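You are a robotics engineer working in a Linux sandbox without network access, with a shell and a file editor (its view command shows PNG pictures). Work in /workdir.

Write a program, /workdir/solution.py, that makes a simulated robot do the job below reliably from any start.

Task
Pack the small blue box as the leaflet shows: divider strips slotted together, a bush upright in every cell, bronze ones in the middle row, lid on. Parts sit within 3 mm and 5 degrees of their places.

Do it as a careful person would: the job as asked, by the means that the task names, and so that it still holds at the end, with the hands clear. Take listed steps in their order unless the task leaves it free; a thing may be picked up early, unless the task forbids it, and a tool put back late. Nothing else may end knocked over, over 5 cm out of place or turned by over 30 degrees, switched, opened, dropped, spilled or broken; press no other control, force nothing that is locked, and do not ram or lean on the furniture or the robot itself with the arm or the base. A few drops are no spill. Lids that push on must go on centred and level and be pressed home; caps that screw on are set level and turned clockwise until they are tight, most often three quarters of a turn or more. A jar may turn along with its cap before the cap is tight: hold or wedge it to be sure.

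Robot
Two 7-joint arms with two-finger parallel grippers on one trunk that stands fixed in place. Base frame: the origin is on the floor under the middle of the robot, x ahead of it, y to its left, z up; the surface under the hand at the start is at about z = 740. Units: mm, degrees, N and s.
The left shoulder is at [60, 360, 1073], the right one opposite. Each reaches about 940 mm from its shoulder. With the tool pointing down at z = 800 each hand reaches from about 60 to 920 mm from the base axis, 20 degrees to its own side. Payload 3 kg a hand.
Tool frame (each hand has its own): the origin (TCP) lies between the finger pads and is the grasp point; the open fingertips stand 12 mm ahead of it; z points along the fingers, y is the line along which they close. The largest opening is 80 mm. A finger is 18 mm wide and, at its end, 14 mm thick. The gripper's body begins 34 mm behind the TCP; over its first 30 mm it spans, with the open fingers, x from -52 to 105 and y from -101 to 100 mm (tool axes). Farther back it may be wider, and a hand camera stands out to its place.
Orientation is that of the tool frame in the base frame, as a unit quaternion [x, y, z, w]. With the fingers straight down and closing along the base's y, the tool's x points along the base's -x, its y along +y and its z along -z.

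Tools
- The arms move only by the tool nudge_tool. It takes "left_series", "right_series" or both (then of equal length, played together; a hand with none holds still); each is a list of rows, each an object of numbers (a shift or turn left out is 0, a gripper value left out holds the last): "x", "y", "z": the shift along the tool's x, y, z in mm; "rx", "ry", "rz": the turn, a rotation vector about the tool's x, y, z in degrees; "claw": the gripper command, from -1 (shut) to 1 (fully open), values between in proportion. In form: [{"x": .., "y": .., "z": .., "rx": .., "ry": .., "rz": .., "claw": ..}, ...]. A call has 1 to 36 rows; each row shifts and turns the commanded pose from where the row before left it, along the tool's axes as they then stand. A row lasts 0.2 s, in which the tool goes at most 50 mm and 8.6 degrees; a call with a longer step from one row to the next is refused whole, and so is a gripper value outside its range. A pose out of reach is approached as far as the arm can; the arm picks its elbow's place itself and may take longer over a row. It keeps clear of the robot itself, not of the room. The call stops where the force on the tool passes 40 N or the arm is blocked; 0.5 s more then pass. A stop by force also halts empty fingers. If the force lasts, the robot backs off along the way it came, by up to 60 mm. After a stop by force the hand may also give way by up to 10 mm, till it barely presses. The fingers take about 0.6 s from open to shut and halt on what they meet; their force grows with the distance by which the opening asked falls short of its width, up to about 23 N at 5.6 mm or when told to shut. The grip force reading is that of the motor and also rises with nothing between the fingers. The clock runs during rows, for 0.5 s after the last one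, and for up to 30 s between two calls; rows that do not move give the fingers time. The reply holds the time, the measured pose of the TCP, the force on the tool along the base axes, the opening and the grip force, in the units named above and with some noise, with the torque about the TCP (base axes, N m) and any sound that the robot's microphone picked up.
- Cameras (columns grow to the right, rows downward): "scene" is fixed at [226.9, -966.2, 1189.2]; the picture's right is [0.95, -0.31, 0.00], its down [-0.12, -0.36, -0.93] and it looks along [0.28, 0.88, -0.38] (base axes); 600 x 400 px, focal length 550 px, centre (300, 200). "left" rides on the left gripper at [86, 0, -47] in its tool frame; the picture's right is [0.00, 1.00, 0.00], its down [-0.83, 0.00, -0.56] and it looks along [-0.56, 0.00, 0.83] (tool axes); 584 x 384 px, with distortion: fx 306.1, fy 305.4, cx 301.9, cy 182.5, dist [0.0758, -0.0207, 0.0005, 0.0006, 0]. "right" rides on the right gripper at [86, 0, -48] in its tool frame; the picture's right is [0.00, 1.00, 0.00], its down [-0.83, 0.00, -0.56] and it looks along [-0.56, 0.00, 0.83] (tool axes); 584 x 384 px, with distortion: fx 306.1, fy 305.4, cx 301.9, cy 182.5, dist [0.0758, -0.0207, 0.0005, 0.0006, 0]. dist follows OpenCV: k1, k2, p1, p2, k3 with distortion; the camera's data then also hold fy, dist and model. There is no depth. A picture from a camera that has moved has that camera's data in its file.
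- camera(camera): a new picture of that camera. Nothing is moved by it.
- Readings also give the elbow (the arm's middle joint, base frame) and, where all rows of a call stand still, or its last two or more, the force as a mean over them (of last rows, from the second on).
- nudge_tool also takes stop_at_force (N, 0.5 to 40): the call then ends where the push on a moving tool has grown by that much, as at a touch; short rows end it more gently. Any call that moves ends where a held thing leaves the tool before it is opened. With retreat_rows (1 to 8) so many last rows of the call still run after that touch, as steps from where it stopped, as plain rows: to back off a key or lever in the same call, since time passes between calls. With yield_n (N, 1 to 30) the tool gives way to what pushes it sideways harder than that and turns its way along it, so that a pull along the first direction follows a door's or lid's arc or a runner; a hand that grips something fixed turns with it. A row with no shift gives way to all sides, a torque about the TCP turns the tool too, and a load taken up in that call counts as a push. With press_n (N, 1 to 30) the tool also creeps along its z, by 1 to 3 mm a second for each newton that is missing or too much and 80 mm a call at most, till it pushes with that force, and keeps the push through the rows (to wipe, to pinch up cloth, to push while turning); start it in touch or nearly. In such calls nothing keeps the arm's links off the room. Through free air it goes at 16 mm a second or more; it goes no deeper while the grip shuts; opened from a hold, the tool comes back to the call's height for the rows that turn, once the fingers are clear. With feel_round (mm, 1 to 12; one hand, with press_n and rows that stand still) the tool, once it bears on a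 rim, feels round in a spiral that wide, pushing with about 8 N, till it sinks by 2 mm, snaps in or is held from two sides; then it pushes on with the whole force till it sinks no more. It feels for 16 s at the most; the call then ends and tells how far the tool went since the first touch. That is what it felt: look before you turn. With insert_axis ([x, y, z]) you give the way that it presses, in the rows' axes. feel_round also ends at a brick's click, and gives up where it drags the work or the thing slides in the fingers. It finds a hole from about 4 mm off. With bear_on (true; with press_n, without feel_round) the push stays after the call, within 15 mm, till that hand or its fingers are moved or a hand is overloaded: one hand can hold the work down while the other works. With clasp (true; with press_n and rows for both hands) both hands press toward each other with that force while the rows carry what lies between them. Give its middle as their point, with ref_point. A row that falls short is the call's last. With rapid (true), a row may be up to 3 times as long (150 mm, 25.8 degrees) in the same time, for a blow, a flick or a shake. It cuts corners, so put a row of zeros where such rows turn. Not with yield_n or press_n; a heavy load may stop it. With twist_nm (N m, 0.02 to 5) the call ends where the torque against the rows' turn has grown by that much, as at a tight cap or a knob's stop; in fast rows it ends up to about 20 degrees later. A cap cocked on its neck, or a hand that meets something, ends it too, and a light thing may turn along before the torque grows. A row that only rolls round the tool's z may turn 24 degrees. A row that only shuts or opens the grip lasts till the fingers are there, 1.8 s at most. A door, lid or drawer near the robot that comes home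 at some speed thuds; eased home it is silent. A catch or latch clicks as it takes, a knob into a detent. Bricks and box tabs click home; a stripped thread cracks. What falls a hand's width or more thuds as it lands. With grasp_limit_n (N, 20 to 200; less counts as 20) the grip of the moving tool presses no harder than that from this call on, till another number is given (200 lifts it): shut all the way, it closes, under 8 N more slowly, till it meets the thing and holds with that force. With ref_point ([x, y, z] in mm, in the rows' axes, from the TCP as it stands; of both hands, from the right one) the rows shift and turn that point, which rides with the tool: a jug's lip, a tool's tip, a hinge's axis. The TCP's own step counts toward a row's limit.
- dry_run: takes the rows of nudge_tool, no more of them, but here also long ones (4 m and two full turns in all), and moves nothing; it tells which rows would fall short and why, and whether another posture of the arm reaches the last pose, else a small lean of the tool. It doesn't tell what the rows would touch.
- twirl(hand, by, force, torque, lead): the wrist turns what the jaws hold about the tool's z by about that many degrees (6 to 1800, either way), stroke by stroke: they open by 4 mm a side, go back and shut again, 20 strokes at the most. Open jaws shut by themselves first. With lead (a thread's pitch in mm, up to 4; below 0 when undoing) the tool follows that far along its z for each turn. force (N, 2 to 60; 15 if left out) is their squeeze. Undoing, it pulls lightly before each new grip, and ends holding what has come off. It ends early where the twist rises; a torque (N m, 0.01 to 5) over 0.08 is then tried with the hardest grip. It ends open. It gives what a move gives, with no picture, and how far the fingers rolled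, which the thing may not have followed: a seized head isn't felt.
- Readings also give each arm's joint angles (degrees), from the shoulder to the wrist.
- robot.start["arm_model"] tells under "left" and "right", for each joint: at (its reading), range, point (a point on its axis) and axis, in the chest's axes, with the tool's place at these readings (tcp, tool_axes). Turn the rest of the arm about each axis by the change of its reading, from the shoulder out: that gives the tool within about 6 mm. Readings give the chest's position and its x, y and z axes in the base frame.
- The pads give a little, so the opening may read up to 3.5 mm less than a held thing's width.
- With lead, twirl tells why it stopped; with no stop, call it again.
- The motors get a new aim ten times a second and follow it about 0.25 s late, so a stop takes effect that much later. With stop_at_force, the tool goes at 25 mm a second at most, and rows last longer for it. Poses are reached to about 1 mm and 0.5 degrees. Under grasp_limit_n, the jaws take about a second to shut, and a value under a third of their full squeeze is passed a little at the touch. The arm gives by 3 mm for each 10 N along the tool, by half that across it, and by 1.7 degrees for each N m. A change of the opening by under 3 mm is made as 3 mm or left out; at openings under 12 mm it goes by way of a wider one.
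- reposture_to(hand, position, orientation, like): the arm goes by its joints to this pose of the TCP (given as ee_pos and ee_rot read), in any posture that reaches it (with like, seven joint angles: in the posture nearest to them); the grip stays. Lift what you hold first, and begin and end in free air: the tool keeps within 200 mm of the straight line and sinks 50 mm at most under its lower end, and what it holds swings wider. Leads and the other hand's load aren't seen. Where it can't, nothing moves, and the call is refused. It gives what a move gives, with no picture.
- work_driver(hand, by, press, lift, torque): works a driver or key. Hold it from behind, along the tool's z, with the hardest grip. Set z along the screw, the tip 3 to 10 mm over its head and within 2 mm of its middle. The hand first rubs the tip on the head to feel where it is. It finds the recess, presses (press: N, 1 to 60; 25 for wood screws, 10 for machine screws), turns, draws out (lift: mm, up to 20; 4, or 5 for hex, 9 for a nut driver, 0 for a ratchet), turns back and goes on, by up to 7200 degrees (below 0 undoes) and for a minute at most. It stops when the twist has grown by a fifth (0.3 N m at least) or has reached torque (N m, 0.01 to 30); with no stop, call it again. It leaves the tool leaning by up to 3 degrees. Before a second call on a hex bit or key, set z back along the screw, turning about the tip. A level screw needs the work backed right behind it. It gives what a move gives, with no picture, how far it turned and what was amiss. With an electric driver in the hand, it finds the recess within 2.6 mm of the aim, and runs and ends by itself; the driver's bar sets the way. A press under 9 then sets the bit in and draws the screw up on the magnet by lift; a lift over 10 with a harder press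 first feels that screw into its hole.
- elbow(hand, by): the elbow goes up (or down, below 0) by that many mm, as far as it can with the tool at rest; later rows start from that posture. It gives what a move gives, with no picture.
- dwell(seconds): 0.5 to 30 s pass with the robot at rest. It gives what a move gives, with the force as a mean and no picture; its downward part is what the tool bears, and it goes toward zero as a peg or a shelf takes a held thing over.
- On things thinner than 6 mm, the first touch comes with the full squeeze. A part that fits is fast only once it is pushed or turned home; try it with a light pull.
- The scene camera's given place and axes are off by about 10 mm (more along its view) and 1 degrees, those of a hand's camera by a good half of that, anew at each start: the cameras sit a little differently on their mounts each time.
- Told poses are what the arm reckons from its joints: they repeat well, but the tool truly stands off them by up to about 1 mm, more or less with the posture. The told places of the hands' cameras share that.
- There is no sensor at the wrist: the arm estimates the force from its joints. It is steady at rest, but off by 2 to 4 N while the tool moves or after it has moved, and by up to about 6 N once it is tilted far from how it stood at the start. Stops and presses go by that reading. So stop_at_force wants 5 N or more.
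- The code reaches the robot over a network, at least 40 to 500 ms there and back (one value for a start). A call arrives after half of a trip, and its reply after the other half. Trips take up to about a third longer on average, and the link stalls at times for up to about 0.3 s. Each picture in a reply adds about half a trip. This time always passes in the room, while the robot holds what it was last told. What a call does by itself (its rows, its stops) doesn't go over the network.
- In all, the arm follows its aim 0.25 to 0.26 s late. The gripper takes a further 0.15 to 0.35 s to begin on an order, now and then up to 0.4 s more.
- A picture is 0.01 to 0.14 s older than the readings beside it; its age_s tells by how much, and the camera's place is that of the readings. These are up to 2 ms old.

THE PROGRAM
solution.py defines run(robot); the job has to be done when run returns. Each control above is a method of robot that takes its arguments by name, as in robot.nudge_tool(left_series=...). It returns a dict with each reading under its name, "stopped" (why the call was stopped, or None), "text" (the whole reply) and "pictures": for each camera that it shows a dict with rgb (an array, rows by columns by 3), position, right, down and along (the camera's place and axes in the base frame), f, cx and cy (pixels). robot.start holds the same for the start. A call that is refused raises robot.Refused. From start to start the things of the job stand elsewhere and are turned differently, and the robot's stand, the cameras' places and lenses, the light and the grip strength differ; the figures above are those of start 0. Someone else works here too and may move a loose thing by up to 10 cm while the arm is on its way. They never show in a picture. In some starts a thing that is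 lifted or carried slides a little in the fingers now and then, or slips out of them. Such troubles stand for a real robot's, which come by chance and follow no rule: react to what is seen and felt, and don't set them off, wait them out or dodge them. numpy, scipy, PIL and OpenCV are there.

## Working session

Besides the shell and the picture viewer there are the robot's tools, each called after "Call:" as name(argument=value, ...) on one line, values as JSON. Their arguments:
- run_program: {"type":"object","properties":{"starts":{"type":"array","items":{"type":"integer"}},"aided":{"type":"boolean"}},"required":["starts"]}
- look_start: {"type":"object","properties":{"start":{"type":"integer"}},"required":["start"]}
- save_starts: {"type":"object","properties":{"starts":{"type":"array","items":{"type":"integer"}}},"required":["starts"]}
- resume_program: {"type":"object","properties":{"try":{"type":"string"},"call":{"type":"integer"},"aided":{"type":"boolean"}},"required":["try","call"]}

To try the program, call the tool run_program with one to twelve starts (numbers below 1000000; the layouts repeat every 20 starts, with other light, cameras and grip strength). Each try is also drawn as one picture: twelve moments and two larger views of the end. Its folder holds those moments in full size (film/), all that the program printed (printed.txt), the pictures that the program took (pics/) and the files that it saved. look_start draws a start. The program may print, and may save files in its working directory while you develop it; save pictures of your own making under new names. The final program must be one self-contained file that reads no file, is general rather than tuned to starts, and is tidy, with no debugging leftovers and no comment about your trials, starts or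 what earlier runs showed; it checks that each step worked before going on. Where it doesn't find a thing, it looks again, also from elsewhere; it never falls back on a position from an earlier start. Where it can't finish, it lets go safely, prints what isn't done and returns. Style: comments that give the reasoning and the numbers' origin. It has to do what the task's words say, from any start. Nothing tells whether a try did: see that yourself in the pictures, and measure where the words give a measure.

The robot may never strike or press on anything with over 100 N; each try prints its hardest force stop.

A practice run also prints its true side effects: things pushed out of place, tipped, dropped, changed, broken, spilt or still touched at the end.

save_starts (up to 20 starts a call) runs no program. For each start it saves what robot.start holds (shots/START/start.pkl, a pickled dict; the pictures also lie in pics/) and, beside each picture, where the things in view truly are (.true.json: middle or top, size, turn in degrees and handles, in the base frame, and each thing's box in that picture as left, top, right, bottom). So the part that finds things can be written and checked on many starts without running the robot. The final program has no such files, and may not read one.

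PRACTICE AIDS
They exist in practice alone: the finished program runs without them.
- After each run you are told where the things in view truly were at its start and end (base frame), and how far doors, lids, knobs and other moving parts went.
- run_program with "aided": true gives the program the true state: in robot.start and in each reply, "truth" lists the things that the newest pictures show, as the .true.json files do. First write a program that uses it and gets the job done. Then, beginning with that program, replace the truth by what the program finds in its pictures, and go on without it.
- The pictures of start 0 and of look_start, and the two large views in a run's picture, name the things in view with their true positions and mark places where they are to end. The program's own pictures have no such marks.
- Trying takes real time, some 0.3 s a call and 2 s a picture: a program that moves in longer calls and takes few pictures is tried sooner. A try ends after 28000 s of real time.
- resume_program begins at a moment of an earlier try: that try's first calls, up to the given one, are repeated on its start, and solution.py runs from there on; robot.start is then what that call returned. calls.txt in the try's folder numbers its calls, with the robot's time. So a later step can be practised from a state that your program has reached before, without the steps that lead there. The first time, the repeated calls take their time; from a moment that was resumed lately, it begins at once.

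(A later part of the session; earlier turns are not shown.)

```bash
cd /workdir; sed -n 1,520p dev/p3.py
```

```text
# ---------------------------------------------------------------------------- arms

# The gripper's body with its camera, in the tool frame (from the task). As pictures show, it is
# a cross: the wide part is 66 thick and the camera narrow. The wrist lies behind it.
HAND_LOW, HAND_HIGH = np.array([-52, -101, -300]), np.array([105, 101, -34])
HAND = np.array([[x, side * y, z] for x, y in ((-52, 45), (-35, 101), (35, 101), (105, 45))
                 for side in (-1, 1) for z in (-34, -64)]
                + [[x, y, -270] for x in (-60, 60) for y in (-60, 60)])
CAMERA = np.array([85.8, 0.1, -47.3])     # its told place, averaged over a turn of the wrist
FINGERTIP = 12.0          # ahead of the TCP
CLEAR = TABLE + 105       # with the TCP this high, what it holds is 25 above the box


class Arm:
    """One arm, moved to absolute poses."""

    def __init__(self, robot, name):
        self.robot, self.name = robot, name
        self.side = 1 if name == "left" else -1
        self.shoulder = np.array([60.0, self.side * 360.0, 1073.0])
        self.camera_error, self.calibrated = Pose(np.zeros(3), np.eye(3)), False
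        self.balance, self.table = np.ones(3), TABLE
        self.read(robot.start)
        self.aim = self.pose      # rows count from the commanded pose, not from the measured one
        self.origin = None        # the pose and opening with which the held thing was taken
        self.mounts = []
        self.note_mount(View(robot.start["pictures"][name], self))

    def read(self, reply):
        self.pose = Pose(reply[self.name + "_ee_pos"],
                         Rotation.from_quat(reply[self.name + "_ee_rot"]).as_matrix())
        self.opening = reply[self.name + "_gripper_width"]
        self.joints = reply[self.name + "_joint angles"]

    def note_mount(self, view):
        """How the camera's told pose goes with the tool's; the median evens out the noise.

        The two are told in frames that lie about a millimetre apart. Taken as part of the
        mount, that offset would count double with the hand turned half round.
        """
        self.mounts.append([*(view.told.p - self.pose(CAMERA)),
                            *as_rotvec(self.pose.R.T @ view.told.R)])
        median = np.median(self.mounts, 0)
        self.offset, self.mount = median[:3], Pose(CAMERA, rotvec(median[3:]))

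    def look(self):
        view = View(self.robot.camera(camera=self.name)["pictures"][self.name], self)
        self.note_mount(view)
        return view

    def wrist(self, pose):
        """The last joint's turn from the middle of its range (164 degrees to either side)."""
        return wrap(tool_yaw(pose) - bearing(pose.p - self.shoulder) + 45 * self.side)

    def slack(self, pose):
        """How far, in mm or degrees, a pose is from the limits of the arm's reach.

        By the arm model, the wrist lies 207 behind the TCP and 88 beside the tool's axis, and
        the elbow lets it be 213 to 719 from the shoulder.
        """
        axis = pose.R[:, 2]
        back = self.shoulder - (pose.p - 207 * axis)
        along = back @ axis
        stretch = np.hypot(np.linalg.norm(back - along * axis) - 88, along)
        return min(710 - stretch, stretch - 220, 152 - abs(self.wrist(pose)))

    def path(self, start, goal, step):
        """Poses a row apart; the hand turns the way round that its last joint allows."""
        yaws = [bearing(p.p - self.shoulder) + self.wrist(p) - 45 * self.side
                for p in (start, goal)]
        if max(start.R[2, 2], goal.R[2, 2]) > -0.3:      # a level hand has no yaw to go by
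            yaws = [0.0, 0.0]
        first, last = (turn("z", -yaw) @ p.R for yaw, p in zip(yaws, (start, goal)))
        tip, spin, shift = as_rotvec(first.T @ last), yaws[1] - yaws[0], goal.p - start.p
        count = int(max(np.linalg.norm(shift) / step, (abs(spin) + np.linalg.norm(tip)) / 8)) + 1
        return [Pose(start.p + t * shift, turn("z", yaws[0] + t * spin) @ first @ rotvec(t * tip))
                for t in np.arange(1, count + 1) / count]

    def move(self, *goals, opening=None, step=45.0, **options):
        """Go through the goals in straight lines. Returns False if the move was stopped."""
        poses = [self.aim]
        for goal in goals:
            # A row of rest at each corner keeps the lagging arm from cutting it.
            poses += self.path(poses[-1], goal, step) + [goal]
        for first in range(0, len(poses) - 1, 36):
            part, rows = poses[first:first + 37], []
            for a, b in zip(part, part[1:]):
                shift = a.inverse() * b
                rows.append(dict(zip(("x", "y", "z", "rx", "ry", "rz"),
                                     map(float, [*shift.p, *as_rotvec(shift.R)]))))
                if opening is not None:
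                    rows[-1]["claw"] = float(opening) / 40 - 1
            reply = self.robot.nudge_tool(**{self.name + "_series": rows}, **options)
            self.read(reply)
            if reply["stopped"]:
                straight = np.linalg.norm(as_rotvec(part[0].R.T @ part[-1].R)) < 2
                self.aim = Pose(self.pose.p, part[-1].R if straight else self.pose.R)
                return False
            # The readings scatter by 0.5 mm; leaning on them a little stops any drift.
            error = part[-1].inverse() * self.pose
            self.aim = part[-1].nudged([*0.4 * error.p, *0.3 * as_rotvec(error.R)])
        return True

    def go(self, *goals, opening=None, step=45.0):
        """A move through free air, which has to arrive, with its load if it has one."""
        for _ in range(2):
            arrived = self.move(*goals, opening=opening, step=step)
            if self.origin is not None and self.opening < 1:
                self.origin = None
                raise Setback(f"a part slipped out of the {self.name} hand")
            if not arrived:
                raise Setback(f"the {self.name} arm was stopped on its way")
            goals = goals[-1:]
            if np.linalg.norm(self.pose.p - goals[0].p) < 1.5:
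                return
        if np.linalg.norm(self.pose.p - goals[0].p) > 4:
            raise Setback(f"the {self.name} arm fell short")

    def travel(self, goal, opening=None):
        """Up to a safe height if need be, across, and down to the goal; gently with a load."""
        rise, sink = CLEAR - self.aim.p[2], CLEAR - goal.p[2]
        self.go(*[self.aim.raised(rise)] * int(rise > 3), *[goal.raised(sink)] * int(sink > 3),
                goal, opening=opening, step=45.0 if self.origin is None else 35.0)

    def lower(self, goal, force=8.0):
        """Down to the goal, feeling for a touch. Returns how far above it the hand stopped."""
        if self.move(goal, step=3.0, stop_at_force=force):
            return 0.0
        return max(self.pose.p[2] - goal.p[2], 0.0)

    def lift(self, by):
        self.go(self.aim.raised(by), step=15.0)

    def grip(self, opening):
        """Open or shut the fingers; a jolt as they meet a thing can stop them early."""
        row = {"claw": float(opening) / 40 - 1}
        for _ in range(3):
            reply = self.robot.nudge_tool(**{self.name + "_series": [row]})
            self.read(reply)
            if not reply["stopped"]:
                break
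            self.aim = self.pose
        return self.opening

    def take(self, tool, above, opening, widths, name, early=2.5):
        """Come down by touch from that far above and shut on a thing of such a width."""
        self.go(tool.raised(above))
        if self.lower(tool) > early:
            raise Setback(f"a finger met something on its way to the {name}")
        if not widths[0] < self.grip(0) < widths[1]:
            self.grip(opening)
            raise Setback(f"the fingers missed the {name}")
        self.origin = tool, opening

    def let_go(self, rise):
        opening, self.origin = self.origin[1], None
        self.grip(opening)
        self.lift(rise)

    def set_down(self, tool):
        """Stand the load on the bench or in the rack, by touch."""
        self.travel(tool.raised(35))
        self.lower(tool.raised(-1.5))
        self.let_go(50)

    def back_off(self):
        """After a setback: straight up, and whatever is still held goes back where it was."""
        self.move(self.aim.raised(max(CLEAR - self.aim.p[2], 0)), step=15.0)
        if self.origin is not None and self.opening > 1:
            self.set_down(self.origin[0])
        self.origin = None

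    @property
    def flipped(self):
        """The shoulder can swing half round as the upper arm passes the vertical. The arm is
        then near the end of its first joint, and its calibration no longer holds."""
        return max(abs(self.joints[0]), abs(self.joints[2])) > 100

    def swing(self, pose):
        """Go by the joints, keeping them near the middle of their ranges and the elbow up."""
        self.read(self.robot.reposture_to(
            hand=self.name, position=pose.p.tolist(),
            orientation=Rotation.from_matrix(pose.R).as_quat().tolist(),
            like=[13 * self.side, 15, 0, 110, 0, 55, 13 * self.side]))
        self.aim = self.pose

    def park(self):
        rest = tool_pose([580, self.side * 480, 1000], 0)
        if self.aim.R[2, 2] < -0.3:
            self.move(self.aim.raised(max(CLEAR + 30 - self.aim.p[2], 0)), rest)
        if self.flipped or apart(self.pose.p, rest.p) > 5:
            self.swing(rest)


# ---------------------------------------------------------------------------- grips

STRIP_DEPTH = 20.0        # the fingertips reach this far down a strip, 3 short of the rack
BUSH_DEPTH = 19.0         # and this far into a bore, which leaves room for a slide
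BUSH_DROP = BUSH_DEPTH - 6.5    # a seated bush stands 8 above the strips, which stop the finger
PINCH = 14.4              # from a bush's axis to the middle between fingers that pinch its wall
NARROW = 14.0             # the opening with which a finger fits into a bore or between strips
WIDE = STRIP_HEIGHT + 7   # and that which spans a lying strip
STRIP_WIDTHS = 1.2, 3.3   # openings that go with a strip, less the pads' give
WALL_WIDTHS = 4.0, 9.0    # and with a bush's wall, whose curve the flat inner pad bridges

# A bush topples at atan(18 / 20) = 42 degrees, so one that is set down leaning by 28 rights
# itself. The hand has to tip by the other 62, which is all that its body's corner allows.
MOST_PITCH = 62.0


def strip_grip(kind):
    """The tool in a strip's frame. A long one is taken off-centre, so that its end is in view."""
    return tool_pose([-15.0 * (kind == "long"), 0, FINGERTIP - STRIP_DEPTH], 0)


def bush_grip(side, pitch=0.0):
    """The tool in the frame of a bush's rim, pinching its wall on the +y or -y side."""
    return tool_pose([0, side * PINCH, FINGERTIP - BUSH_DEPTH], 0, pitch)


def lid_grip(yaw, pitch=0.0):
    return tool_pose([0, 0, HANDLE_TOP + FINGERTIP - 13.0], yaw, pitch)


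def cell_tools(place, grip):
    """The tool poses with which a bush, held by that grip, fits into the cell at that place.

    The outer finger needs a corner where four cells meet: it passes between the neighbours.
    """
    return [place.spun(d - bearing(grip.p)) * grip for d in (45, 135, 225, 315)
            if (np.abs(place.p + 31 * heading(d))[:2] < BOX[:2] / 2 - 20).all()]


def hand_clear(tool, obstacles, gap=6.0):
    local = tool.local(obstacles)
    return (tool(HAND)[:, 2].min() > TABLE - 15      # the body's edges are rounded
            and not ((local > HAND_LOW - gap) & (local < HAND_HIGH + gap)).all(1).any())


def finger_rise(tool, opening, obstacles, inner=0.0):
    """How far the tool has to be drawn back for its fingers to clear the obstacles.

    They are 18 wide and 14 thick, more toward their roots; they close as far as inner.
    """
    x, y, z = tool.local(obstacles).T
    under = (np.abs(x) < 12) & (np.abs(y) < opening / 2 + 17 + 0.7 * np.maximum(-8 - z, 0))
    return max(FINGERTIP + 1.5 - z[under & (np.abs(y) > inner)].min(initial=99), 0)


def along_strip(strip, x, end, sloping):
    """The tool over a place on a strip's middle line, looking toward one end."""
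    way = end * strip.R[:, 0]
    return tool_pose(strip([x, 0, -STRIP_HEIGHT / 2]), bearing(way),
                     -np.degrees(np.arcsin(way[2])) * sloping)


def pinches(kind, strip, obstacles):
    """Tool poses and openings for taking a strip that stands or leans by its top edge."""
    lean = np.tan(np.arcsin(abs(strip.R[2, 1])))
    half, opening = STRIP_LENGTH[kind] / 2 - 12, NARROW + 15 * lean
    for x in sorted(np.arange(-half, half, 8), key=abs):
        for end in (1, -1):
            # 15 deep leaves room for the 5 by which a standing strip's height may be misjudged.
            tool = along_strip(strip, x, end, True).shifted(strip.R[:, 2] * 9)
            tool = tool.nudged([0, 0, 8 - FINGERTIP, 0, 0, 0])
            if finger_rise(tool, opening, obstacles) < 5 and hand_clear(tool, obstacles, 2):
                yield tool, opening


def edge_grips(kind, strip, obstacles, places, spare=-3.0):
    """Tool poses for taking a strip that lies by its long edges, at one of the places (x, end).

    The fingertips aim 2 under its lower side, so that they go down to whatever it lies on. With
    them on the bench, the gripper's body is just level with the top of the box.
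    """
    under = 3.5 + STRIP_HEIGHT / 2 * abs(strip.R[2, 2])
    for sloping in (True, False):
        for x, end in places:
            tool = along_strip(strip, x, end, sloping).nudged([0, 0, under - FINGERTIP, 0, 0, 0])
            if finger_rise(tool, WIDE + spare, obstacles) < 5 and hand_clear(tool.raised(4), obstacles, 0):
                yield tool


def handing_places(kind):
    """Where the right hand holds a strip for the left: at one end, with the camera beyond it."""
    return [(end * (10 - STRIP_LENGTH[kind] / 2), end) for end in (1, -1)]


def stray_grips(stray, obstacles):
    """Ways to take a fallen bush: the tool's pose, the width gripped, how far the fingertips
    pass the bush's widest part, and the hand's pitch that stands it up (None if none does).

    It is taken across its diameter near one end. Where something stands beside it, it can be
    taken by the top of its two ends, which only serves to move it into the open.
    """
    azimuth, level = bearing(stray.axis), stray.tilt > 80
    ways = []
    for yaw in range(0, 360, 30) if stray.tilt < 12 else (azimuth, azimuth + 180):
        axis = -stray.axis if level and stray.axis @ heading(yaw) > 0 else stray.axis
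        ways.append((yaw, stray.centre + 11 * axis, 2 * BUSH_OUT, axis))
    if level:
        ways += [(azimuth + d, stray.centre + 13 * UP, BUSH_HEIGHT, np.zeros(3)) for d in (-90, 90)]
    for pitch in (0, -15, 15, 30, 45):
        for yaw, point, width, axis in ways:
            tool = tool_pose(point, yaw, pitch).nudged([0, 0, 9 - FINGERTIP, 0, 0, 0])
            rise = finger_rise(tool, width + 12, obstacles, inner=13)
            tool, bite = tool.nudged([0, 0, -rise, 0, 0, 0]), 9 - rise + 9 * axis[2]
            # Friction still holds a round side a little short of its widest part.
            if bite > (-4 if axis.any() else 5) and hand_clear(tool, obstacles):
                lean = np.degrees(np.arctan2(axis @ tool.R[:, 0], -axis @ tool.R[:, 2]))
                stands = axis.any() and -30 < lean < 96
                yield tool, width, bite, min(lean / 90, 1) * MOST_PITCH if stands else None


# ---------------------------------------------------------------------------- the job

MEETING = np.array([500.0, 0.0, 950.0])   # a strip's centre as it changes hands
PATIENCE = 10             # fresh starts without a part going in, before the job is given up


class Job:
    """What is known of the bench, and the steps that pack the box."""

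    def __init__(self, robot):
        self.left, self.right = Arm(robot, "left"), Arm(robot, "right")
        self.active = None
        self.bench = self.box = self.rack = self.lid = None
        self.clutter = np.zeros((0, 3))      # where the bench isn't bare
        self.strips = []                     # kind and pose of each strip in the rack
        self.last = self.left.pose.p         # where a hand was last rid of something
        self.bushes = []                     # upright on the bench
        self.strays, self.duds = [], []      # fallen bushes; places where a rescue has failed
        self.divided = [False] * len(STRIP_PLACES)
        self.cells = [None] * len(BUSH_PLACES)
        self.redone = set()                  # cells whose bush has been taken out once
        self.surveys = self.futile = 0       # in all, and since the last part went in
        self.surveyed = self.inspected = self.full = self.closed = False

    # ------------------------------------------------------------------------ getting about

    def use(self, arm):
        """One hand works at a time; the other waits at its side."""
        if self.active not in (None, arm):
            self.active.park()
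        self.active = arm
        return arm

    def slack(self, arm, pose):
        """Room to spare at a pose and above it: in the arm's reach and to the leaflet."""
        above = Pose(at(pose.p, max(CLEAR, pose.p[2])), pose.R)
        return min(arm.slack(pose), arm.slack(above), self.bench.leaflet_gap(pose(HAND)) - 5)

    @staticmethod
    def merit(arm, pose, room):
        """Room counts up to 25 mm; beyond that, the less the wrist has to turn the better."""
        return min(room, 25) - abs(arm.wrist(pose) - arm.wrist(arm.aim)) / 30

    def best(self, arm, poses):
        """The best of the poses within reach, or None."""
        return max((pose for pose in poses if self.slack(arm, pose) > 0), default=None,
                   key=lambda pose: self.merit(arm, pose, self.slack(arm, pose)))

    def circle(self, arm, point, distance):
        """Pictures of a point from up to four sides and tilts, spread over the wrist's range."""
        ahead = bearing(point - arm.shoulder) - 45 * arm.side + 15 * (self.surveys % 3 - 1)
        views = []
        for swing, pitch in ((-110, 0), (-35, -12), (35, 20), (110, 0)):
            poses = [tool_pose(point, ahead + swing * share, pitch + more)
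                     for share in (1, 0.7, 0.4) for more in (0, -10, -20)]
            # The point is to lie a little above the picture's middle, clear of the fingers.
            poses = [pose.shifted(-pose.R @ (CAMERA + distance * np.array([-0.48, 0, 0.877])))
                     for pose in poses]
            pose = next((pose for pose in poses if self.slack(arm, pose) > 0), None)
            if pose is not None:
                self.use(arm).travel(pose, 80)
                views.append(arm.look())
        return views

    def obstacles(self, but=None):
        """Points on top of the things that are known to stand on the bench."""
        parts = [self.box(box_supports(self.divided, [all(self.divided)] * len(BUSH_PLACES)))]
        parts += [Edges.circle(BUSH_OUT, BUSH_HEIGHT, 1, 24).points + at(bush.middle, TABLE)
                  for bush in self.bushes if bush is not but]
        parts += [pose(strip_top(kind, 10)) for kind, pose in self.strips]
        for thing, (x, y, z) in ((self.rack, RACK), (self.lid, [*LID, HANDLE_TOP - HANDLE[2]]),
                                 (self.lid, [*HANDLE[:2], HANDLE_TOP])):
            if thing is not None:
                parts.append(thing([[u, v, z] for u in np.linspace(-x / 2, x / 2, int(x / 7) + 2)
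                                    for v in np.linspace(-y / 2, y / 2, int(y / 7) + 2)]))
        return np.vstack(parts)

    # ------------------------------------------------------------------------ finding things

    def sweep(self):
        """Twelve overlapping pictures of the bench from 300 above it, each time from new places."""
        shift = 25 * (self.surveys > 1) * heading(137 * self.surveys)
        rows, views = ((430, 25), (570, 25), (700, 15)), []
        for arm, columns in ((self.left, (90, 330)), (self.right, (-130, -400))):
            for y, way in zip(columns, (1, -1)):
                for x, pitch in rows[::way]:
                    self.use(arm).travel(tool_pose(shift + [x, y, 1030], 0, pitch), 80)
                    views.append(arm.look())
            balance(arm, views[-6:])
        return views

    def survey(self):
        """Find everything afresh: the box and what is in it, the parts, and what has fallen."""
        self.surveys, self.futile = self.surveys + 1, self.futile + 1
        views = self.sweep()
        self.bench = self.bench or Bench(views)
        box = spot_box(views, self.bench)
        if box is not None:
            # The box is the same turned half round; its frame has to stay as it was.
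            self.box = box.spun(180) if self.box and box.R[0] @ self.box.R[0] < 0 else box
        elif self.box is None:
            raise Setback("the box wasn't found")
        near = [] if self.full else self.inspect(views)
        if not self.left.calibrated:
            self.measure_box(self.left, views)
        self.take_stock(views)
        if not self.full and len(self.bushes) < self.cells.count(None):
            self.seek_strays(views, near)
        self.surveyed = True

    def measure_box(self, arm, sweep=()):
        """Look at the box from all round; an arm's first such look calibrates its camera."""
        views = self.circle(arm, at(self.box.p, TABLE + 30), 200)
        if len(views) < 2:
            raise Setback("the box is too far away to be looked at")
        if arm.calibrated:
            box = fit_box(views, self.box)
        else:
            box = calibrate(arm, views + [view for view in sweep if view.arm is arm], self.box)
        if box is None:
            raise Setback("the pictures of the box don't agree")
        self.box, arm.calibrated = box, True
        return views

    def inspect(self, sweep=()):
        """Read from pictures which strips and bushes are in the box."""
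        views = self.measure_box(self.right, sweep)
        self.divided = [done or top_share(views, kind, self.box * place) > 0.35
                        for (kind, place), done in zip(STRIP_PLACES, self.divided)]
        if all(self.divided):
            self.cells = read_cells(views, self.box, self.cells)
        self.inspected = True
        return views

    def see_box(self, views, load=None):
        """Follow the box's small shifts in pictures taken close above it."""
        box = fit_box(views, self.box, load)
        if box is None or apart(box.p, self.box.p) > 5:
            self.active.lift(70)
            box = fit_box([self.active.look()], self.box, load)
        if box is None or apart(box.p, self.box.p) > 8:
            raise Setback("the box isn't where it was")
        self.box = box

    def in_open(self, point):
        """Whether a bush could stand here: before the leaflet, not in the box or on the rack."""
        point = at(point, TABLE)
        return (self.bench.leaflet_gap(point) > 0 and all(
            (np.abs(thing.local(point))[:2] > size[:2] / 2 + 8).any()
            for thing, size in ((self.box, BOX), (self.rack, RACK))))

    def sight_bushes(self, view, low, high):
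        found = spot_bushes(view, low, high, view.arm.table + BUSH_HEIGHT)
        return [bush for bush in found if self.in_open(bush.middle)]

    def take_stock(self, views):
        """Find the rack, the lid and the upright bushes in a sweep's pictures."""
        if self.rack is None or not all(self.divided):
            # Its place is only given up for one at which more strips are seen to stand.
            racks = [rack for rack in (self.rack, spot_rack(views, self.bench)) if rack]
            self.rack = max(racks, key=lambda rack: len(strips_in_rack(views, rack)))
            self.strips = strips_in_rack(views, self.rack)
        self.lid = spot_lid(views, self.bench)
        self.bushes = merge_bushes([
            bush for view in views for bush in
            self.sight_bushes(view, view.camera.p[:2] - [170, 260], view.camera.p[:2] + [270, 260])])
        bare, _ = BENCH.share(views, TABLE + BUSH_OUT, is_bench)
        self.clutter = BENCH.points(TABLE + BOX[2])[::4, ::4][gaussian_filter(bare, 3)[::4, ::4] < 0.7]
        self.strays = []

    def strays_near(self, views, places):
        """Fallen bushes near the places, on the bench or on top of the box."""
        over = [p for p in places if (np.abs(self.box.local(p))[:2] < BOX[:2] / 2).all()]
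        # A bush wedged in a cell has its centre 42 above the bench, one on another's rim 64.
        strays = find_strays(views, over, self.box.p[2] + np.arange(40, 66, 4), ALL_AXES,
                             self.box(box_supports(self.divided, self.cells)))
        beside = [p for p in places if self.in_open(p)
                  and all(apart(p, bush.middle) > BUSH_OUT + 8 for bush in self.bushes)]
        strays += find_strays(views, beside, [TABLE + BUSH_OUT], LEVEL_AXES)
        for stray in strays:
            stray.quality -= 0.08 * sum(apart(dud, stray.centre) < 20 for dud in self.duds)
        # Real ones score 1.35 to 1.85; chance likenesses seldom pass 1.3.
        return sorted((s for s in strays if s.quality > 1.27), key=lambda s: -s.quality)

    def seek_strays(self, sweep, near):
        """A bush is missing: search what isn't bare bench, and the top of the box."""
        cells = np.unique(np.round(self.clutter / 20) * 20, axis=0)
        strays = self.strays_near(sweep, [
            p for p in cells if self.bench.margin(p) > 5 and self.in_open(p)])
        if all(self.divided):
            strays += self.strays_near(near, [
                self.box([x, y, 0]) for x in range(-80, 81, 20) for y in range(-60, 61, 20)])
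        for stray in sorted(strays, key=lambda stray: -stray.quality):
            if len(self.strays) < 3 and all(apart(stray.centre, s.centre) > 25 for s in self.strays):
                self.strays.append(stray)

    # ------------------------------------------------------------------------ strips

    def pick_strip(self, kind):
        """Take a strip of that kind from the rack."""
        arm, grip = self.use(self.left), strip_grip(kind)
        options = [(self.best(arm, [entry[1].spun(d) * grip for d in (0, 180)]), entry)
                   for entry in self.strips if entry[0] == kind]
        for tool, entry in options:
```

```bash
cd /workdir; sed -n 520,1067p dev/p3.py
```

```text
        for tool, entry in options:
            for back, height in ((25, 150), (45, 180)) if tool else ():
                arm.travel(Pose(at(entry[1].p, TABLE + height), tool.R)
                           .nudged([back, 0, 0, 0, 0, 0]), NARROW)
                view, guess = arm.look(), tool * grip.inverse()
                rack = centre_rack(view, self.rack)
                strip = fit_strip(view, kind, Pose(at(guess.p, arm.table + RACK_TOP), guess.R))
                if rack is not None and strip is not None:
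                    # The strips stand about centred in the rack, and they show its grooves best.
                    along, across, _ = strip.local(rack.p)
                    strip = strip.nudged([along, 0, 0, 0, 0, 0])
                    self.rack = strip.nudged(
                        [0, across - wrap(across, RACK_PITCH), -RACK_TOP, 0, 0, 0])
                    arm.take(strip * grip, STRIP_DEPTH + 8, NARROW, STRIP_WIDTHS, "strip")
                    self.strips.remove(entry)
                    arm.lift(50)
                    return
        self.rack = None
        raise Setback(f"no {kind} strip was found in the rack")

    def set_strip(self, index):
        arm, (kind, place) = self.left, STRIP_PLACES[index]
        self.pick_strip(kind)
        held = strip_grip(kind).inverse()
        tool = self.best(arm, [self.box * place.spun(d) * held.inverse() for d in (0, 180)])
        place, load = self.box.inverse() * tool * held, held(strip_body(kind))
        # The guides take about a millimetre of error, so the box is measured from two heights
        # and the strip's own seat in the fingers as well.
        arm.travel(tool.raised(85))
        high = arm.look()
        self.see_box([high], load)
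        arm.go((self.box * place * held.inverse()).raised(50))
        low = arm.look()
        self.see_box([high, low], load)
        tool = self.box * place * (held_strip(low, kind, held) or held).inverse()
        arm.go(tool.raised(46))
        # A strip that slid in the fingers touches the floor up to 20 early; one that catches on
        # a guide or another strip stops 30 or more high.
        if arm.lower(tool.raised(0.5)) > 24:
            raise Setback("the strip caught on its way in")
        arm.let_go(90)
        view = arm.look()
        self.see_box([view])
        if fit_strip(view, kind, self.box * place, (8, 3)) is None:
            raise Setback("the strip wasn't seen in its place")
        self.divided[index], self.futile = True, 0

    def loose_kind(self):
        """The kind of a strip that is neither in the box nor in the rack, or None."""
        needed = [kind for (kind, _), done in zip(STRIP_PLACES, self.divided) if not done]
        racked = [kind for kind, _ in self.strips]
        return next((kind for kind in needed if needed.count(kind) > racked.count(kind)), None)

    def seek_strip(self, kind):
        """The loose strip's pose: it is near where it was last, or between rack and box."""
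        others = [pose for _, pose in self.strips] + [
            self.box * place for (_, place), done in zip(STRIP_PLACES, self.divided) if done]
        middle, aside = (self.box.p + self.rack.p) / 2, 130 * heading(137 * self.surveys)
        for place in (self.last, self.box.p, self.rack.p, middle + aside, middle - aside):
            for _ in range(2):
                arm = self.left if place[1] > -60 else self.right
                views = self.circle(arm, at(place, TABLE + 15), 240)
                quality, strip = find_strip(views, kind, place, others, self.bench)
                # In full view, real ones score 1.5 to 1.85; chance likenesses stay under 1.4.
                if quality > 1.42:
                    return strip
                if quality < 1.15 or apart(strip.p, place) < 60:
                    break
                place = strip.p
        raise Setback(f"a loose {kind} strip wasn't found")

    def racking_pose(self, grip):
        """The left hand's pose for standing a strip, held by that grip, in an empty groove."""
        tool = self.best(self.left, [
            groove.spun(d) * grip for groove in grooves(self.rack) for d in (0, 180)
            if all(apart(groove.p, pose.p) > RACK_PITCH / 2 for _, pose in self.strips)])
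        if tool is None:
            raise Setback("the rack is out of reach")
        return tool

    def hand_over(self, kind, strip):
        """The right hand, which has taken a flat strip by its edges, turns it upright; the left
        pinches its other end and stands it in the rack."""
        left, right = self.left, self.right
        x, _, z = right.aim.local(strip([0, 0, -STRIP_HEIGHT / 2]))
        up = np.sign(strip.R[:, 2] @ right.aim.R[:, 1])
        # Pointing at 72 degrees, the arm has 20 to spare in every joint, either way up.
        axes = np.array([np.cross(up * UP, heading(72)), up * UP, heading(72)]).T
        giver = Pose(MEETING - axes @ [x, 0, z], axes)
        hanging = giver.nudged([0, 0, -40, 90 * up, 0, 0])
        grip = tool_pose([STRIP_LENGTH[kind] / 2 - 10, 0, FINGERTIP - STRIP_DEPTH], 180)
        taker = Pose.flat(*MEETING, bearing(-axes[:, 0])).raised(STRIP_HEIGHT / 2) * grip
        above, home = taker.raised(40), self.racking_pose(grip)
        right.lift(CLEAR + 30 - right.aim.p[2])
        right.go(hanging, giver, step=35.0)
        try:
            left.go(above.shifted(160 * axes[:, 2]), above, opening=20)
            left.take(taker, 28, 20, STRIP_WIDTHS, "strip")
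            left.origin, right.origin, self.active = (home, 20), None, left
            right.grip(WIDE + 10)
            right.go(giver.shifted(-40 * axes[:, 2]), step=15.0)
        finally:
            # Whichever hand has it, the other gets out of the way.
            left.move(above, above.shifted(160 * axes[:, 2]))
            right.move(hanging)
            (right if self.active is left else left).park()
        left.set_down(home)

    def lay_out(self, arm, kind, strip):
        """Lay the held strip on bare bench, where the right hand can get at one of its ends."""
        obstacles, centre = self.obstacles(), strip([0, 0, -STRIP_HEIGHT / 2])
        # A sloping strip is set down on its lower end, and falls flat from there.
        hang = np.ptp(strip(strip_body(kind))[:, 2]) / 2
        tree = cKDTree(np.vstack([obstacles, self.clutter])[:, :2])
        spots = BENCH.points(arm.table + STRIP_THICK / 2)[::8, ::8].reshape(-1, 3)
        spots = spots[(tree.query(spots[:, :2])[0] > 26) & (self.bench.margin(spots) > 26)
                      & (distances(spots, centre) > 30)]
        for spot in spots[np.argsort(distances(spots, centre))]:
            for swing in sorted(range(-180, 180, 20), key=abs):
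                laid, spin = lying(spot, heading(strip.yaw + swing)), turn("z", swing)
                line = laid(strip_top(kind) - STRIP_HEIGHT / 2 * UP)
                tool = Pose(spot + spin @ (arm.aim.p - centre), spin @ arm.aim.R)
                if (tree.query(line[:, :2])[0].min() > 26 and self.bench.margin(line).min() > 22
                        and self.slack(arm, tool) > 10 and hand_clear(tool.raised(hang + 2), obstacles, 0)
                        and finger_rise(tool, WIDE + 6, obstacles) < 5
                        and any(self.slack(self.right, end) > 20 for end in
                                edge_grips(kind, laid, obstacles, handing_places(kind), 6))):
                    arm.lift(CLEAR + hang - arm.aim.p[2])
                    arm.travel(Pose(at(tool.p, CLEAR + hang), tool.R))
                    arm.set_down(tool.raised(hang - STRIP_THICK / 2 + 1))
                    self.last = spot
                    return
        raise Setback("there is no room to lay a strip down")

    def drag_strip(self, kind, strip):
        """No finger fits beside it: press on it and slide it toward more room."""
        tree, centre = cKDTree(self.obstacles()), strip([0, 0, -STRIP_HEIGHT / 2])
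        line = strip(strip_top(kind)) - STRIP_HEIGHT / 2 * strip.R[:, 2] + 15 * UP
        shift = max((25 * heading(d) for d in range(0, 360, 30)), key=lambda shift: min(
            tree.query(line + shift)[0].mean(), self.bench.margin(line + shift).min()))
        for arm in (self.left, self.right):
            tool = self.best(arm, [tool_pose(centre + FINGERTIP * UP, strip.yaw + d) for d in (0, 180)])
            if tool is not None:
                self.use(arm).travel(tool.raised(25), 0)
                arm.lower(tool.raised(-5))
                arm.move(arm.aim.shifted(shift), step=3.0, press_n=6)
                arm.aim = arm.pose
                arm.lift(30)
                return
        raise Setback("a fallen strip is out of reach")

    def fetch_strip(self, kind):
        """Bring a strip that has slipped or stuck a step nearer to standing in the rack again."""
        self.futile += 0.5
        strip, obstacles = self.seek_strip(kind), self.obstacles()
        self.last = centre = strip([0, 0, -STRIP_HEIGHT / 2])
        for groove in grooves(self.rack):
            if same_place(strip, groove, 8) and strip.R[2, 2] > 0:
                self.strips.insert(0, (kind, groove))
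                return
        half, plans = STRIP_LENGTH[kind] / 2 - 10, []
        if abs(strip.R[2, 2]) < np.sin(np.radians(9)):
            # The fit rolls a flat strip by up to 5 degrees, taking its thickness for width.
            strip = lying(centre, strip.R[:, 0] * np.sign(strip.R[2, 1]))
            if abs(strip.R[2, 0]) < 0.03:
                plans += [("hand", self.right, tool, WIDE)
                          for tool in edge_grips(kind, strip, obstacles, handing_places(kind))][:2]
        if strip.R[2, 2] > 0.68:
            grips = list(pinches(kind, strip, obstacles))
            plans += [("rack", self.left, *grip) for grip in grips]
        else:
            places = [(x, end) for x in sorted(np.arange(-half, half, 8), key=abs)
                      for end in (1, -1)]
            grips = [(tool, WIDE) for tool in edge_grips(kind, strip, obstacles, places)]
        plans += [("bench", arm, *grip) for grip in grips for arm in (self.left, self.right)]
        plans = [plan for plan in plans if self.slack(*plan[1:3]) > 0]
        # Where grips have failed before, others are taken.
        skip = sum(apart(dud, centre) < 8 for dud in self.duds) ** 2
        self.duds.append(centre)
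        if skip >= len(plans):
            self.drag_strip(kind, strip)
            return
        goal, arm, tool, opening = plans[skip]
        self.use(arm).travel(tool.raised(45), opening)
        arm.take(tool, 24, opening, STRIP_WIDTHS if goal == "rack" else
                 (STRIP_HEIGHT - 4 if goal == "hand" else 1.2, STRIP_HEIGHT + 1.5),
                 "fallen strip", early=5)
        self.duds.pop()
        if goal == "bench":
            self.lay_out(arm, kind, strip)
            return
        if goal == "hand":
            self.hand_over(kind, strip)
        else:
            # The pads have stood it upright between them.
            x, _, z = arm.aim.local(strip.p)
            arm.lift(CLEAR + 35 - arm.aim.p[2])
            arm.set_down(self.racking_pose(tool_pose([x, 0, z], 0)))
        self.last, self.surveyed = self.rack.p, False

    # ------------------------------------------------------------------------ bushes

    def finger_room(self, bush, tool, obstacles):
        """The gap between the outer finger, opened narrowly, and whatever stands near."""
        side = np.sign(tool.local(at(bush.middle, tool.p[2]))[1])
        finger = tool([[x, -side * y, FINGERTIP] for x in (-9, 0, 9) for y in (7, 15, 23)])
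        return min(distances(obstacles, point).min() for point in finger)

    def bush_pick(self, arm, bush, grips):
        """The best tool pose for taking a bush by one of the grips, and that grip; or None."""
        rim, obstacles = at(bush.middle, arm.table + BUSH_HEIGHT), self.obstacles(bush)
        obstacles = obstacles[np.argsort(distances(obstacles, rim))[:200]]
        options = []
        for grip in grips:
            for yaw in range(-180, 180, 15):
                tool = Pose.flat(*rim, yaw) * grip
                room = min(self.slack(arm, tool), 2 * (self.finger_room(bush, tool, obstacles) - 5))
                if room > 0:
                    options.append((self.merit(arm, tool, room), tool, grip))
        return max(options, key=lambda option: option[0])[1:] if options else None

    def pick_bush(self, arm, bush, tool):
        """Take a bush after a close look. Returns False if that look calls for another plan."""
        self.use(arm).travel(tool.raised(80), NARROW)
        seen = merge_bushes(self.sight_bushes(arm.look(), bush.middle - 130, bush.middle + 130))
        count, self.bushes = len(self.bushes), seen + [
            old for old in self.bushes if old is not bush
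            and all(apart(old.middle, new.middle) > 2 * BUSH_IN for new in seen)]
        if len(self.bushes) < count:
            raise Setback("a bush isn't where it was")
        same = next((new for new in seen if apart(new.middle, bush.middle) < 8), None)
        if same is None or same.kind != bush.kind:
            return False
        tool = tool.shifted(at(same.middle - bush.middle, 0))
        if self.finger_room(same, tool, self.obstacles(same)) < 2:
            return False
        arm.take(tool, BUSH_DEPTH + 8, NARROW, WALL_WIDTHS, "bush")
        self.bushes.remove(same)
        arm.lift(30)
        return True

    def resting_pose(self, arm, centre, axis, pitch, near, keep_off=()):
        """A tool pose that sets a held bush (centre and axis in the tool frame) on bare bench
        where the right hand reaches it with ease; or None."""
        obstacles = np.vstack([self.obstacles(), self.clutter, *keep_off])
        spots = BENCH.points(arm.table)[::8, ::8].reshape(-1, 3)
        spots = spots[np.abs(distances(spots, self.right.shoulder) - 545) < 195]
        # Steeply tipped, the hand can't point away from the robot: the fifth joint would end.
        swings = np.arange(-60, 121 if pitch > 25 else 300, 20) * -arm.side
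        for spot in spots[np.argsort(distances(spots, near))]:
            # There has to be room to take it again, with the hand turned any way.
            if (self.bench.margin(spot) < 60 or self.bench.leaflet_gap(spot) < 95
                    or distances(obstacles, spot).min() < 48):
                continue
            tools = []
            for swing in swings:
                axes = tool_pose(spot, bearing(spot - arm.shoulder) + swing, pitch).R
                upright = min(abs(axes[2] @ axis), 1.0)
                height = BUSH_HEIGHT / 2 * upright + BUSH_OUT * np.sqrt(1 - upright ** 2)
                tools.append(Pose(spot + height * UP - axes @ centre, axes))
            tool = self.best(arm, [tool for tool in tools if self.slack(arm, tool) > 10
                                   and hand_clear(tool, obstacles)])
            if tool is not None:
                return tool
        return None

    def pinched_rest(self, arm, grip, pitch, near, keep_off=()):
        held = grip.inverse()
        return self.resting_pose(arm, held(-BUSH_HEIGHT / 2 * UP), held.R[:, 2], pitch, near,
                                 keep_off)

    def shift_bush(self, bush, keep_off=()):
        """Stand a bush on a better place, with a leaning hand or the left one if need be."""
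        for arm in (self.right, self.left):
            for pitch in (0, 8, -8, 15, -15):
                pick = self.bush_pick(arm, bush, [bush_grip(side, pitch) for side in (-1, 1)])
                rest = pick and self.pinched_rest(arm, pick[1], pitch, bush.middle, keep_off)
                if rest:
                    if self.pick_bush(arm, bush, pick[0]):
                        arm.set_down(rest)
                        self.bushes.append(
                            Bush((rest * pick[1].inverse()).p[:2], bush.quality, bush.tint))
                    return
        raise Setback("a bush is out of reach")

    def set_bush(self, index):
        arm, (kind, place) = self.right, BUSH_PLACES[index]
        tools = {grip: self.best(arm, [self.box * tool for tool in cell_tools(place, grip)])
                 for grip in (bush_grip(-1), bush_grip(1))}
        bushes = sorted((bush for bush in self.bushes if bush.kind == kind),
                        key=lambda bush: apart(bush.middle, self.box.p))
        if not bushes:
            raise Setback(f"no {kind} bush was found")
        for bush in bushes:
            pick = self.bush_pick(arm, bush, [grip for grip in tools if tools[grip]])
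            if pick is not None:
                break
        else:
            self.shift_bush(bushes[self.surveys % len(bushes)])
            return
        if not self.pick_bush(arm, bush, pick[0]):
            return
        grip = pick[1]
        tool = self.box.inverse() * self.best(
            arm, [self.box * tool for tool in cell_tools(place, grip)])
        self.inspected = False
        arm.travel((self.box * tool).raised(70))
        self.see_box([arm.look()], grip.inverse()(bush_body()))
        arm.go((self.box * tool).raised(58))
        # On a strip's top the bush would stop the hand 20 high.
        if arm.lower((self.box * tool).raised(BUSH_DROP)) > 9:
            raise Setback("the bush caught on its way in")
        arm.let_go(70)
        view = arm.look()
        self.see_box([view])
        rim = self.box(place.p)
        found = spot_bushes(view, rim - 45, rim + 45, rim[2])
        if all(apart(other.middle, rim) > 5 for other in found):
            raise Setback("the bush wasn't seen in its cell")
        self.cells[index], self.futile = Bush(place.p[:2], bush.quality, bush.tint), 0

    def misplaced(self):
        """The cells whose bush is of the wrong kind or near the 3 mm that it may be off."""
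        return [index for index, (bush, (kind, place)) in enumerate(zip(self.cells, BUSH_PLACES))
                if bush and (bush.kind != kind or apart(bush.middle, place.p)
                             > (2.9 if index in self.redone else 2.3))]

    def take_out(self, index):
        """Lift a bush out of its cell by the little that stands above the strips."""
        arm, bush, place = self.use(self.right), self.cells[index], BUSH_PLACES[index][1]
        place = Pose(at(bush.middle, place.p[2]), place.R)
        for grip in (bush_grip(side).raised(BUSH_DROP) for side in (-1, 1)):
            tool = self.best(arm, [self.box * tool for tool in cell_tools(place, grip)])
            rest = tool and self.pinched_rest(arm, grip, 0, self.box.p)
            if rest:
                break
        else:
            raise Setback("a misplaced bush is out of reach")
        self.redone.add(index)
        arm.travel(tool.raised(30), NARROW)
        arm.take(tool, 15, NARROW, WALL_WIDTHS, "bush")
        self.cells[index] = None
        arm.lift(50)
        arm.set_down(rest)
        self.surveyed = False

    def rescue_plans(self, stray, arms):
        """Arm, grip pose, width and resting pose for taking a fallen bush, the best first.

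        Standing it up counts most, then a good bite and an upright hand.
        """
        options = []
        for tool, width, bite, pitch in stray_grips(stray, self.obstacles()):
            for arm in (arm for arm in arms if self.slack(arm, tool) > 0):
                merit = (10 * min(bite, 6) - 1000 * tool.R[2, 2] - 30 * arms.index(arm)
                         + self.merit(arm, tool, self.slack(arm, tool)))
                options.append((merit, arm, tool, width, 0))
                if pitch is not None:
                    options.append((merit + 150, arm, tool, width, pitch))
        for _, arm, tool, width, pitch in sorted(options, key=lambda option: -option[0]):
            rest = self.resting_pose(arm, tool.local(stray.centre), stray.axis @ tool.R, pitch,
                                     stray.centre)
            if rest is not None:
                yield arm, tool, width, rest

    def rescue(self):
        """Stand the likeliest of the fallen bushes up again, or at least get it into the open."""
        guess = self.strays.pop(0).centre
        arms = sorted((self.right, self.left),
                      key=lambda arm: apart(arm.shoulder, guess) + 200 * (arm is self.left))
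        strays = self.strays_near(self.circle(arms[0], guess, 170),
                                  [guess + [x, y, 0] for x in (-16, 0, 16) for y in (-16, 0, 16)])
        self.duds.append(guess)
        if not strays:
            return
        # Where a grip has failed before, the next best is taken.
        tries = sum(apart(dud, guess) < 20 for dud in self.duds)
        plans = list(islice(self.rescue_plans(strays[0], arms), tries))
        if not plans:
            raise Setback("a fallen bush can't be got at")
        arm, tool, width, rest = plans[-1]
        self.use(arm).travel(tool.raised(60), width + 10)
        arm.take(tool, 35, width + 10, (width - 6, width + 2), "fallen bush")
        self.duds.pop()
        arm.lift(50)
        arm.travel(rest.raised(CLEAR + 25 - rest.p[2]))
        arm.set_down(rest)
        arm.travel(tool_pose(at(rest.p, CLEAR + 60), tool_yaw(rest)))
        self.surveyed = False

    # ------------------------------------------------------------------------ box and lid

    def box_slack(self, box):
        """The least room that the hands have in the steps still to do if the box stands there."""
        needs = [(self.left, [place.spun(d) * strip_grip(kind) for d in (0, 180)])
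                 for (kind, place), done in zip(STRIP_PLACES, self.divided) if not done]
        needs += [(self.right, cell_tools(place, bush_grip(-1)) + cell_tools(place, bush_grip(1)))
                  for (_, place), bush in zip(BUSH_PLACES, self.cells) if bush is None]
        needs += [(self.left, [LID_PLACE * lid_grip(d) for d in (0, 180)])]
        return min(max(self.slack(arm, box * tool) for tool in tools) for arm, tools in needs)

    def bring_box_near(self):
        """The hands can't reach all of the box: slide it by a wall, no farther than needed."""
        outline = Grid(-BOX / 2, BOX / 2 + 1, BOX[1] / 9).points(BOX[2]).reshape(-1, 3)

        def way(shift):
            return np.vstack([self.box(outline) + t * shift for t in np.linspace(0.2, 1, 5)])

        def in_way(shift):
            points = way(shift)
            return [b for b in self.bushes if distances(points, b.middle).min() < BUSH_OUT + 12]

        def allowed(shift):
            things = ((self.rack, np.array([STRIP_LENGTH["long"], RACK[1]])), (self.lid, LID))
            return (self.bench.margin(self.box(outline) + shift).min() > 5
                    and all((np.abs(thing.local(way(shift))[:, :2]) > size / 2 + 12).any(1).all()
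                            for thing, size in things if thing)
                    and self.box_slack(self.box.shifted(shift)) > 12)

        shifts = [r * heading(d) for r in range(15, 200, 15) for d in range(0, 360, 15)]
        shifts.sort(key=lambda shift: np.linalg.norm(shift) + 25 * len(in_way(shift)))
        shift = next(filter(allowed, shifts), None)
        if shift is None:
            raise Setback("the box can't be brought within reach")
        if in_way(shift):
            self.shift_bush(in_way(shift)[0], [way(shift)])
            return
        # The fingers straddle a wall beside an empty cell, half-way between its guides.
        x, y = (BOX[:2] - WALL) / 2
        walls = [(s * x, 0, 90) for s in (-1, 1)] + [
            (u * PITCH / 2, s * y, 0) for u in (-1, 1) for s in (-1, 1)]
        grips = [tool_pose([x, y, BOX[2]], yaw + d) for x, y, yaw in walls for d in (0, 180)
                 if all(apart(bush.middle, (x, y)) > 30 for bush in self.cells if bush)]

        def room(arm, tool):
            gap = min((apart(bush.middle, tool.p) for bush in self.bushes), default=99) - 46
            return min(self.slack(arm, tool), self.slack(arm, tool.shifted(shift)), gap)

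        options = [(room(arm, self.box * grip), arm, grip)
                   for arm in (self.right, self.left) for grip in grips]
        most, arm, grip = max(options, key=lambda option: option[0], default=(0, None, None))
        if most <= 0:
            raise Setback("no wall of the box can be gripped")
        self.use(arm).travel((self.box * grip).raised(90), NARROW)
        self.see_box([arm.look()])
        arm.take(self.box * grip, 20, NARROW, (1, 5), "box's wall")
        arm.move(arm.aim.shifted(shift), step=5.0, stop_at_force=15)
        self.box = self.box.shifted(at(arm.pose.p - arm.origin[0].p, 0))
        arm.let_go(40)
        self.surveyed = False

    def check_lid(self):
        """Measure a lid that isn't on the bench. One whose skirt rests on a wall stands 4 high."""
        views = self.measure_box(self.left)
        self.lid = fit_lid(views, self.lid)
        if self.lid is None:
            raise Setback("the lid isn't where it was")
        seat = (self.box * LID_PLACE).inverse() * self.lid
        self.closed = (apart(seat.p, (0, 0)) < 2.5 and abs(seat.p[2]) < 2.3
                       and abs(wrap(seat.yaw, 180)) < 2 and seat.R[2, 2] > np.cos(np.radians(2)))

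    def set_lid(self):
        self.full = True
        if self.lid is None:
            raise Setback("the lid wasn't found")
        if not on_bench(self.lid):
            self.check_lid()
            if self.closed:
                return
        # Across the handle if the wrist allows; else by its ends, which lets the hand lean.
        grips = [lid_grip(yaw) for yaw in (0, 180)] + [
            lid_grip(yaw, pitch) for pitch in (0, 8, -8, 15, -15) for yaw in (90, 270)]
        for arm, grip in ((arm, grip) for arm in (self.left, self.right) for grip in grips):
            tool = self.best(arm, [self.box * LID_PLACE.spun(d) * grip for d in (0, 180)])
            if tool is not None and self.slack(arm, self.lid * grip) > 0:
                break
        else:
            raise Setback("the lid is out of reach")
        tool, width = self.box.inverse() * tool, np.ptp(handle_body() @ grip.R[:, 1])
        self.use(arm).travel((self.lid * grip).raised(60), width + 16)
        if on_bench(self.lid):
            self.lid = fit_lid([arm.look()], self.lid)
            if self.lid is None:
                raise Setback("the lid isn't where it was")
        arm.take(self.lid * grip, 20, width + 16, (width - 4, width + 2), "lid")
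        arm.lift(30)
        arm.travel((self.box * tool).raised(60))
        self.see_box([arm.look()], grip.inverse()(handle_body()))
        arm.go((self.box * tool).raised(SKIRT + 8))
        arm.lower((self.box * tool).raised(-6), force=15)      # till it is pressed home
        arm.let_go(70)
        self.lid = self.box * tool * grip.inverse()

    # ------------------------------------------------------------------------ the whole

    def advance(self):
        """Take the next step, going by what is known."""
        if self.active is not None and self.active.flipped:
            self.active.park()
        # A bush that still can't be stood up or found mustn't hold up the others for good;
        # packing them also makes room on the bench.
        kinds = {bush.kind for bush in self.bushes if self.futile > PATIENCE / 2}
        empty = [index for index, bush in enumerate(self.cells) if bush is None]
        ready = [index for index in empty if BUSH_PLACES[index][0] in kinds]
        if not self.surveyed:
            self.survey()
        elif self.full:
            self.set_lid()
        elif self.loose_kind():
            self.fetch_strip(self.loose_kind())
        elif self.strays and not (ready and self.in_open(self.strays[0].centre)):
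            self.rescue()
        elif self.box_slack(self.box) < (1 if any(self.divided) else 6):
            self.bring_box_near()
        elif not all(self.divided):
            self.set_strip(self.divided.index(False))
        elif self.misplaced():
            self.take_out(self.misplaced()[0])
        elif empty:
            self.set_bush((ready or empty)[0])
        elif not self.inspected:
            self.inspect()
            self.surveyed = None not in self.cells
        else:
            self.set_lid()

    def undone(self):
        placed = sum(bush is not None for bush in self.cells) - len(self.misplaced())
        return (f"{self.divided.count(False)} strips and {len(self.cells) - placed} bushes "
                "aren't in their places, and the lid isn't on")


def run(robot):
    job, shaken = Job(robot), False
    # The job has some 25 steps; the rest is for putting things right.
    for _ in range(120):
        try:
            if shaken:
                job.active.back_off()
                job.last, job.surveyed, shaken = job.active.pose.p, False, False
            if job.closed or job.futile > PATIENCE:
                job.active.park()
                break
            job.advance()
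        except (Setback, robot.Refused) as setback:
            print("Setback:", setback)
            shaken = True
    print("The box is packed." if job.closed else "Not finished: " + job.undone())
```

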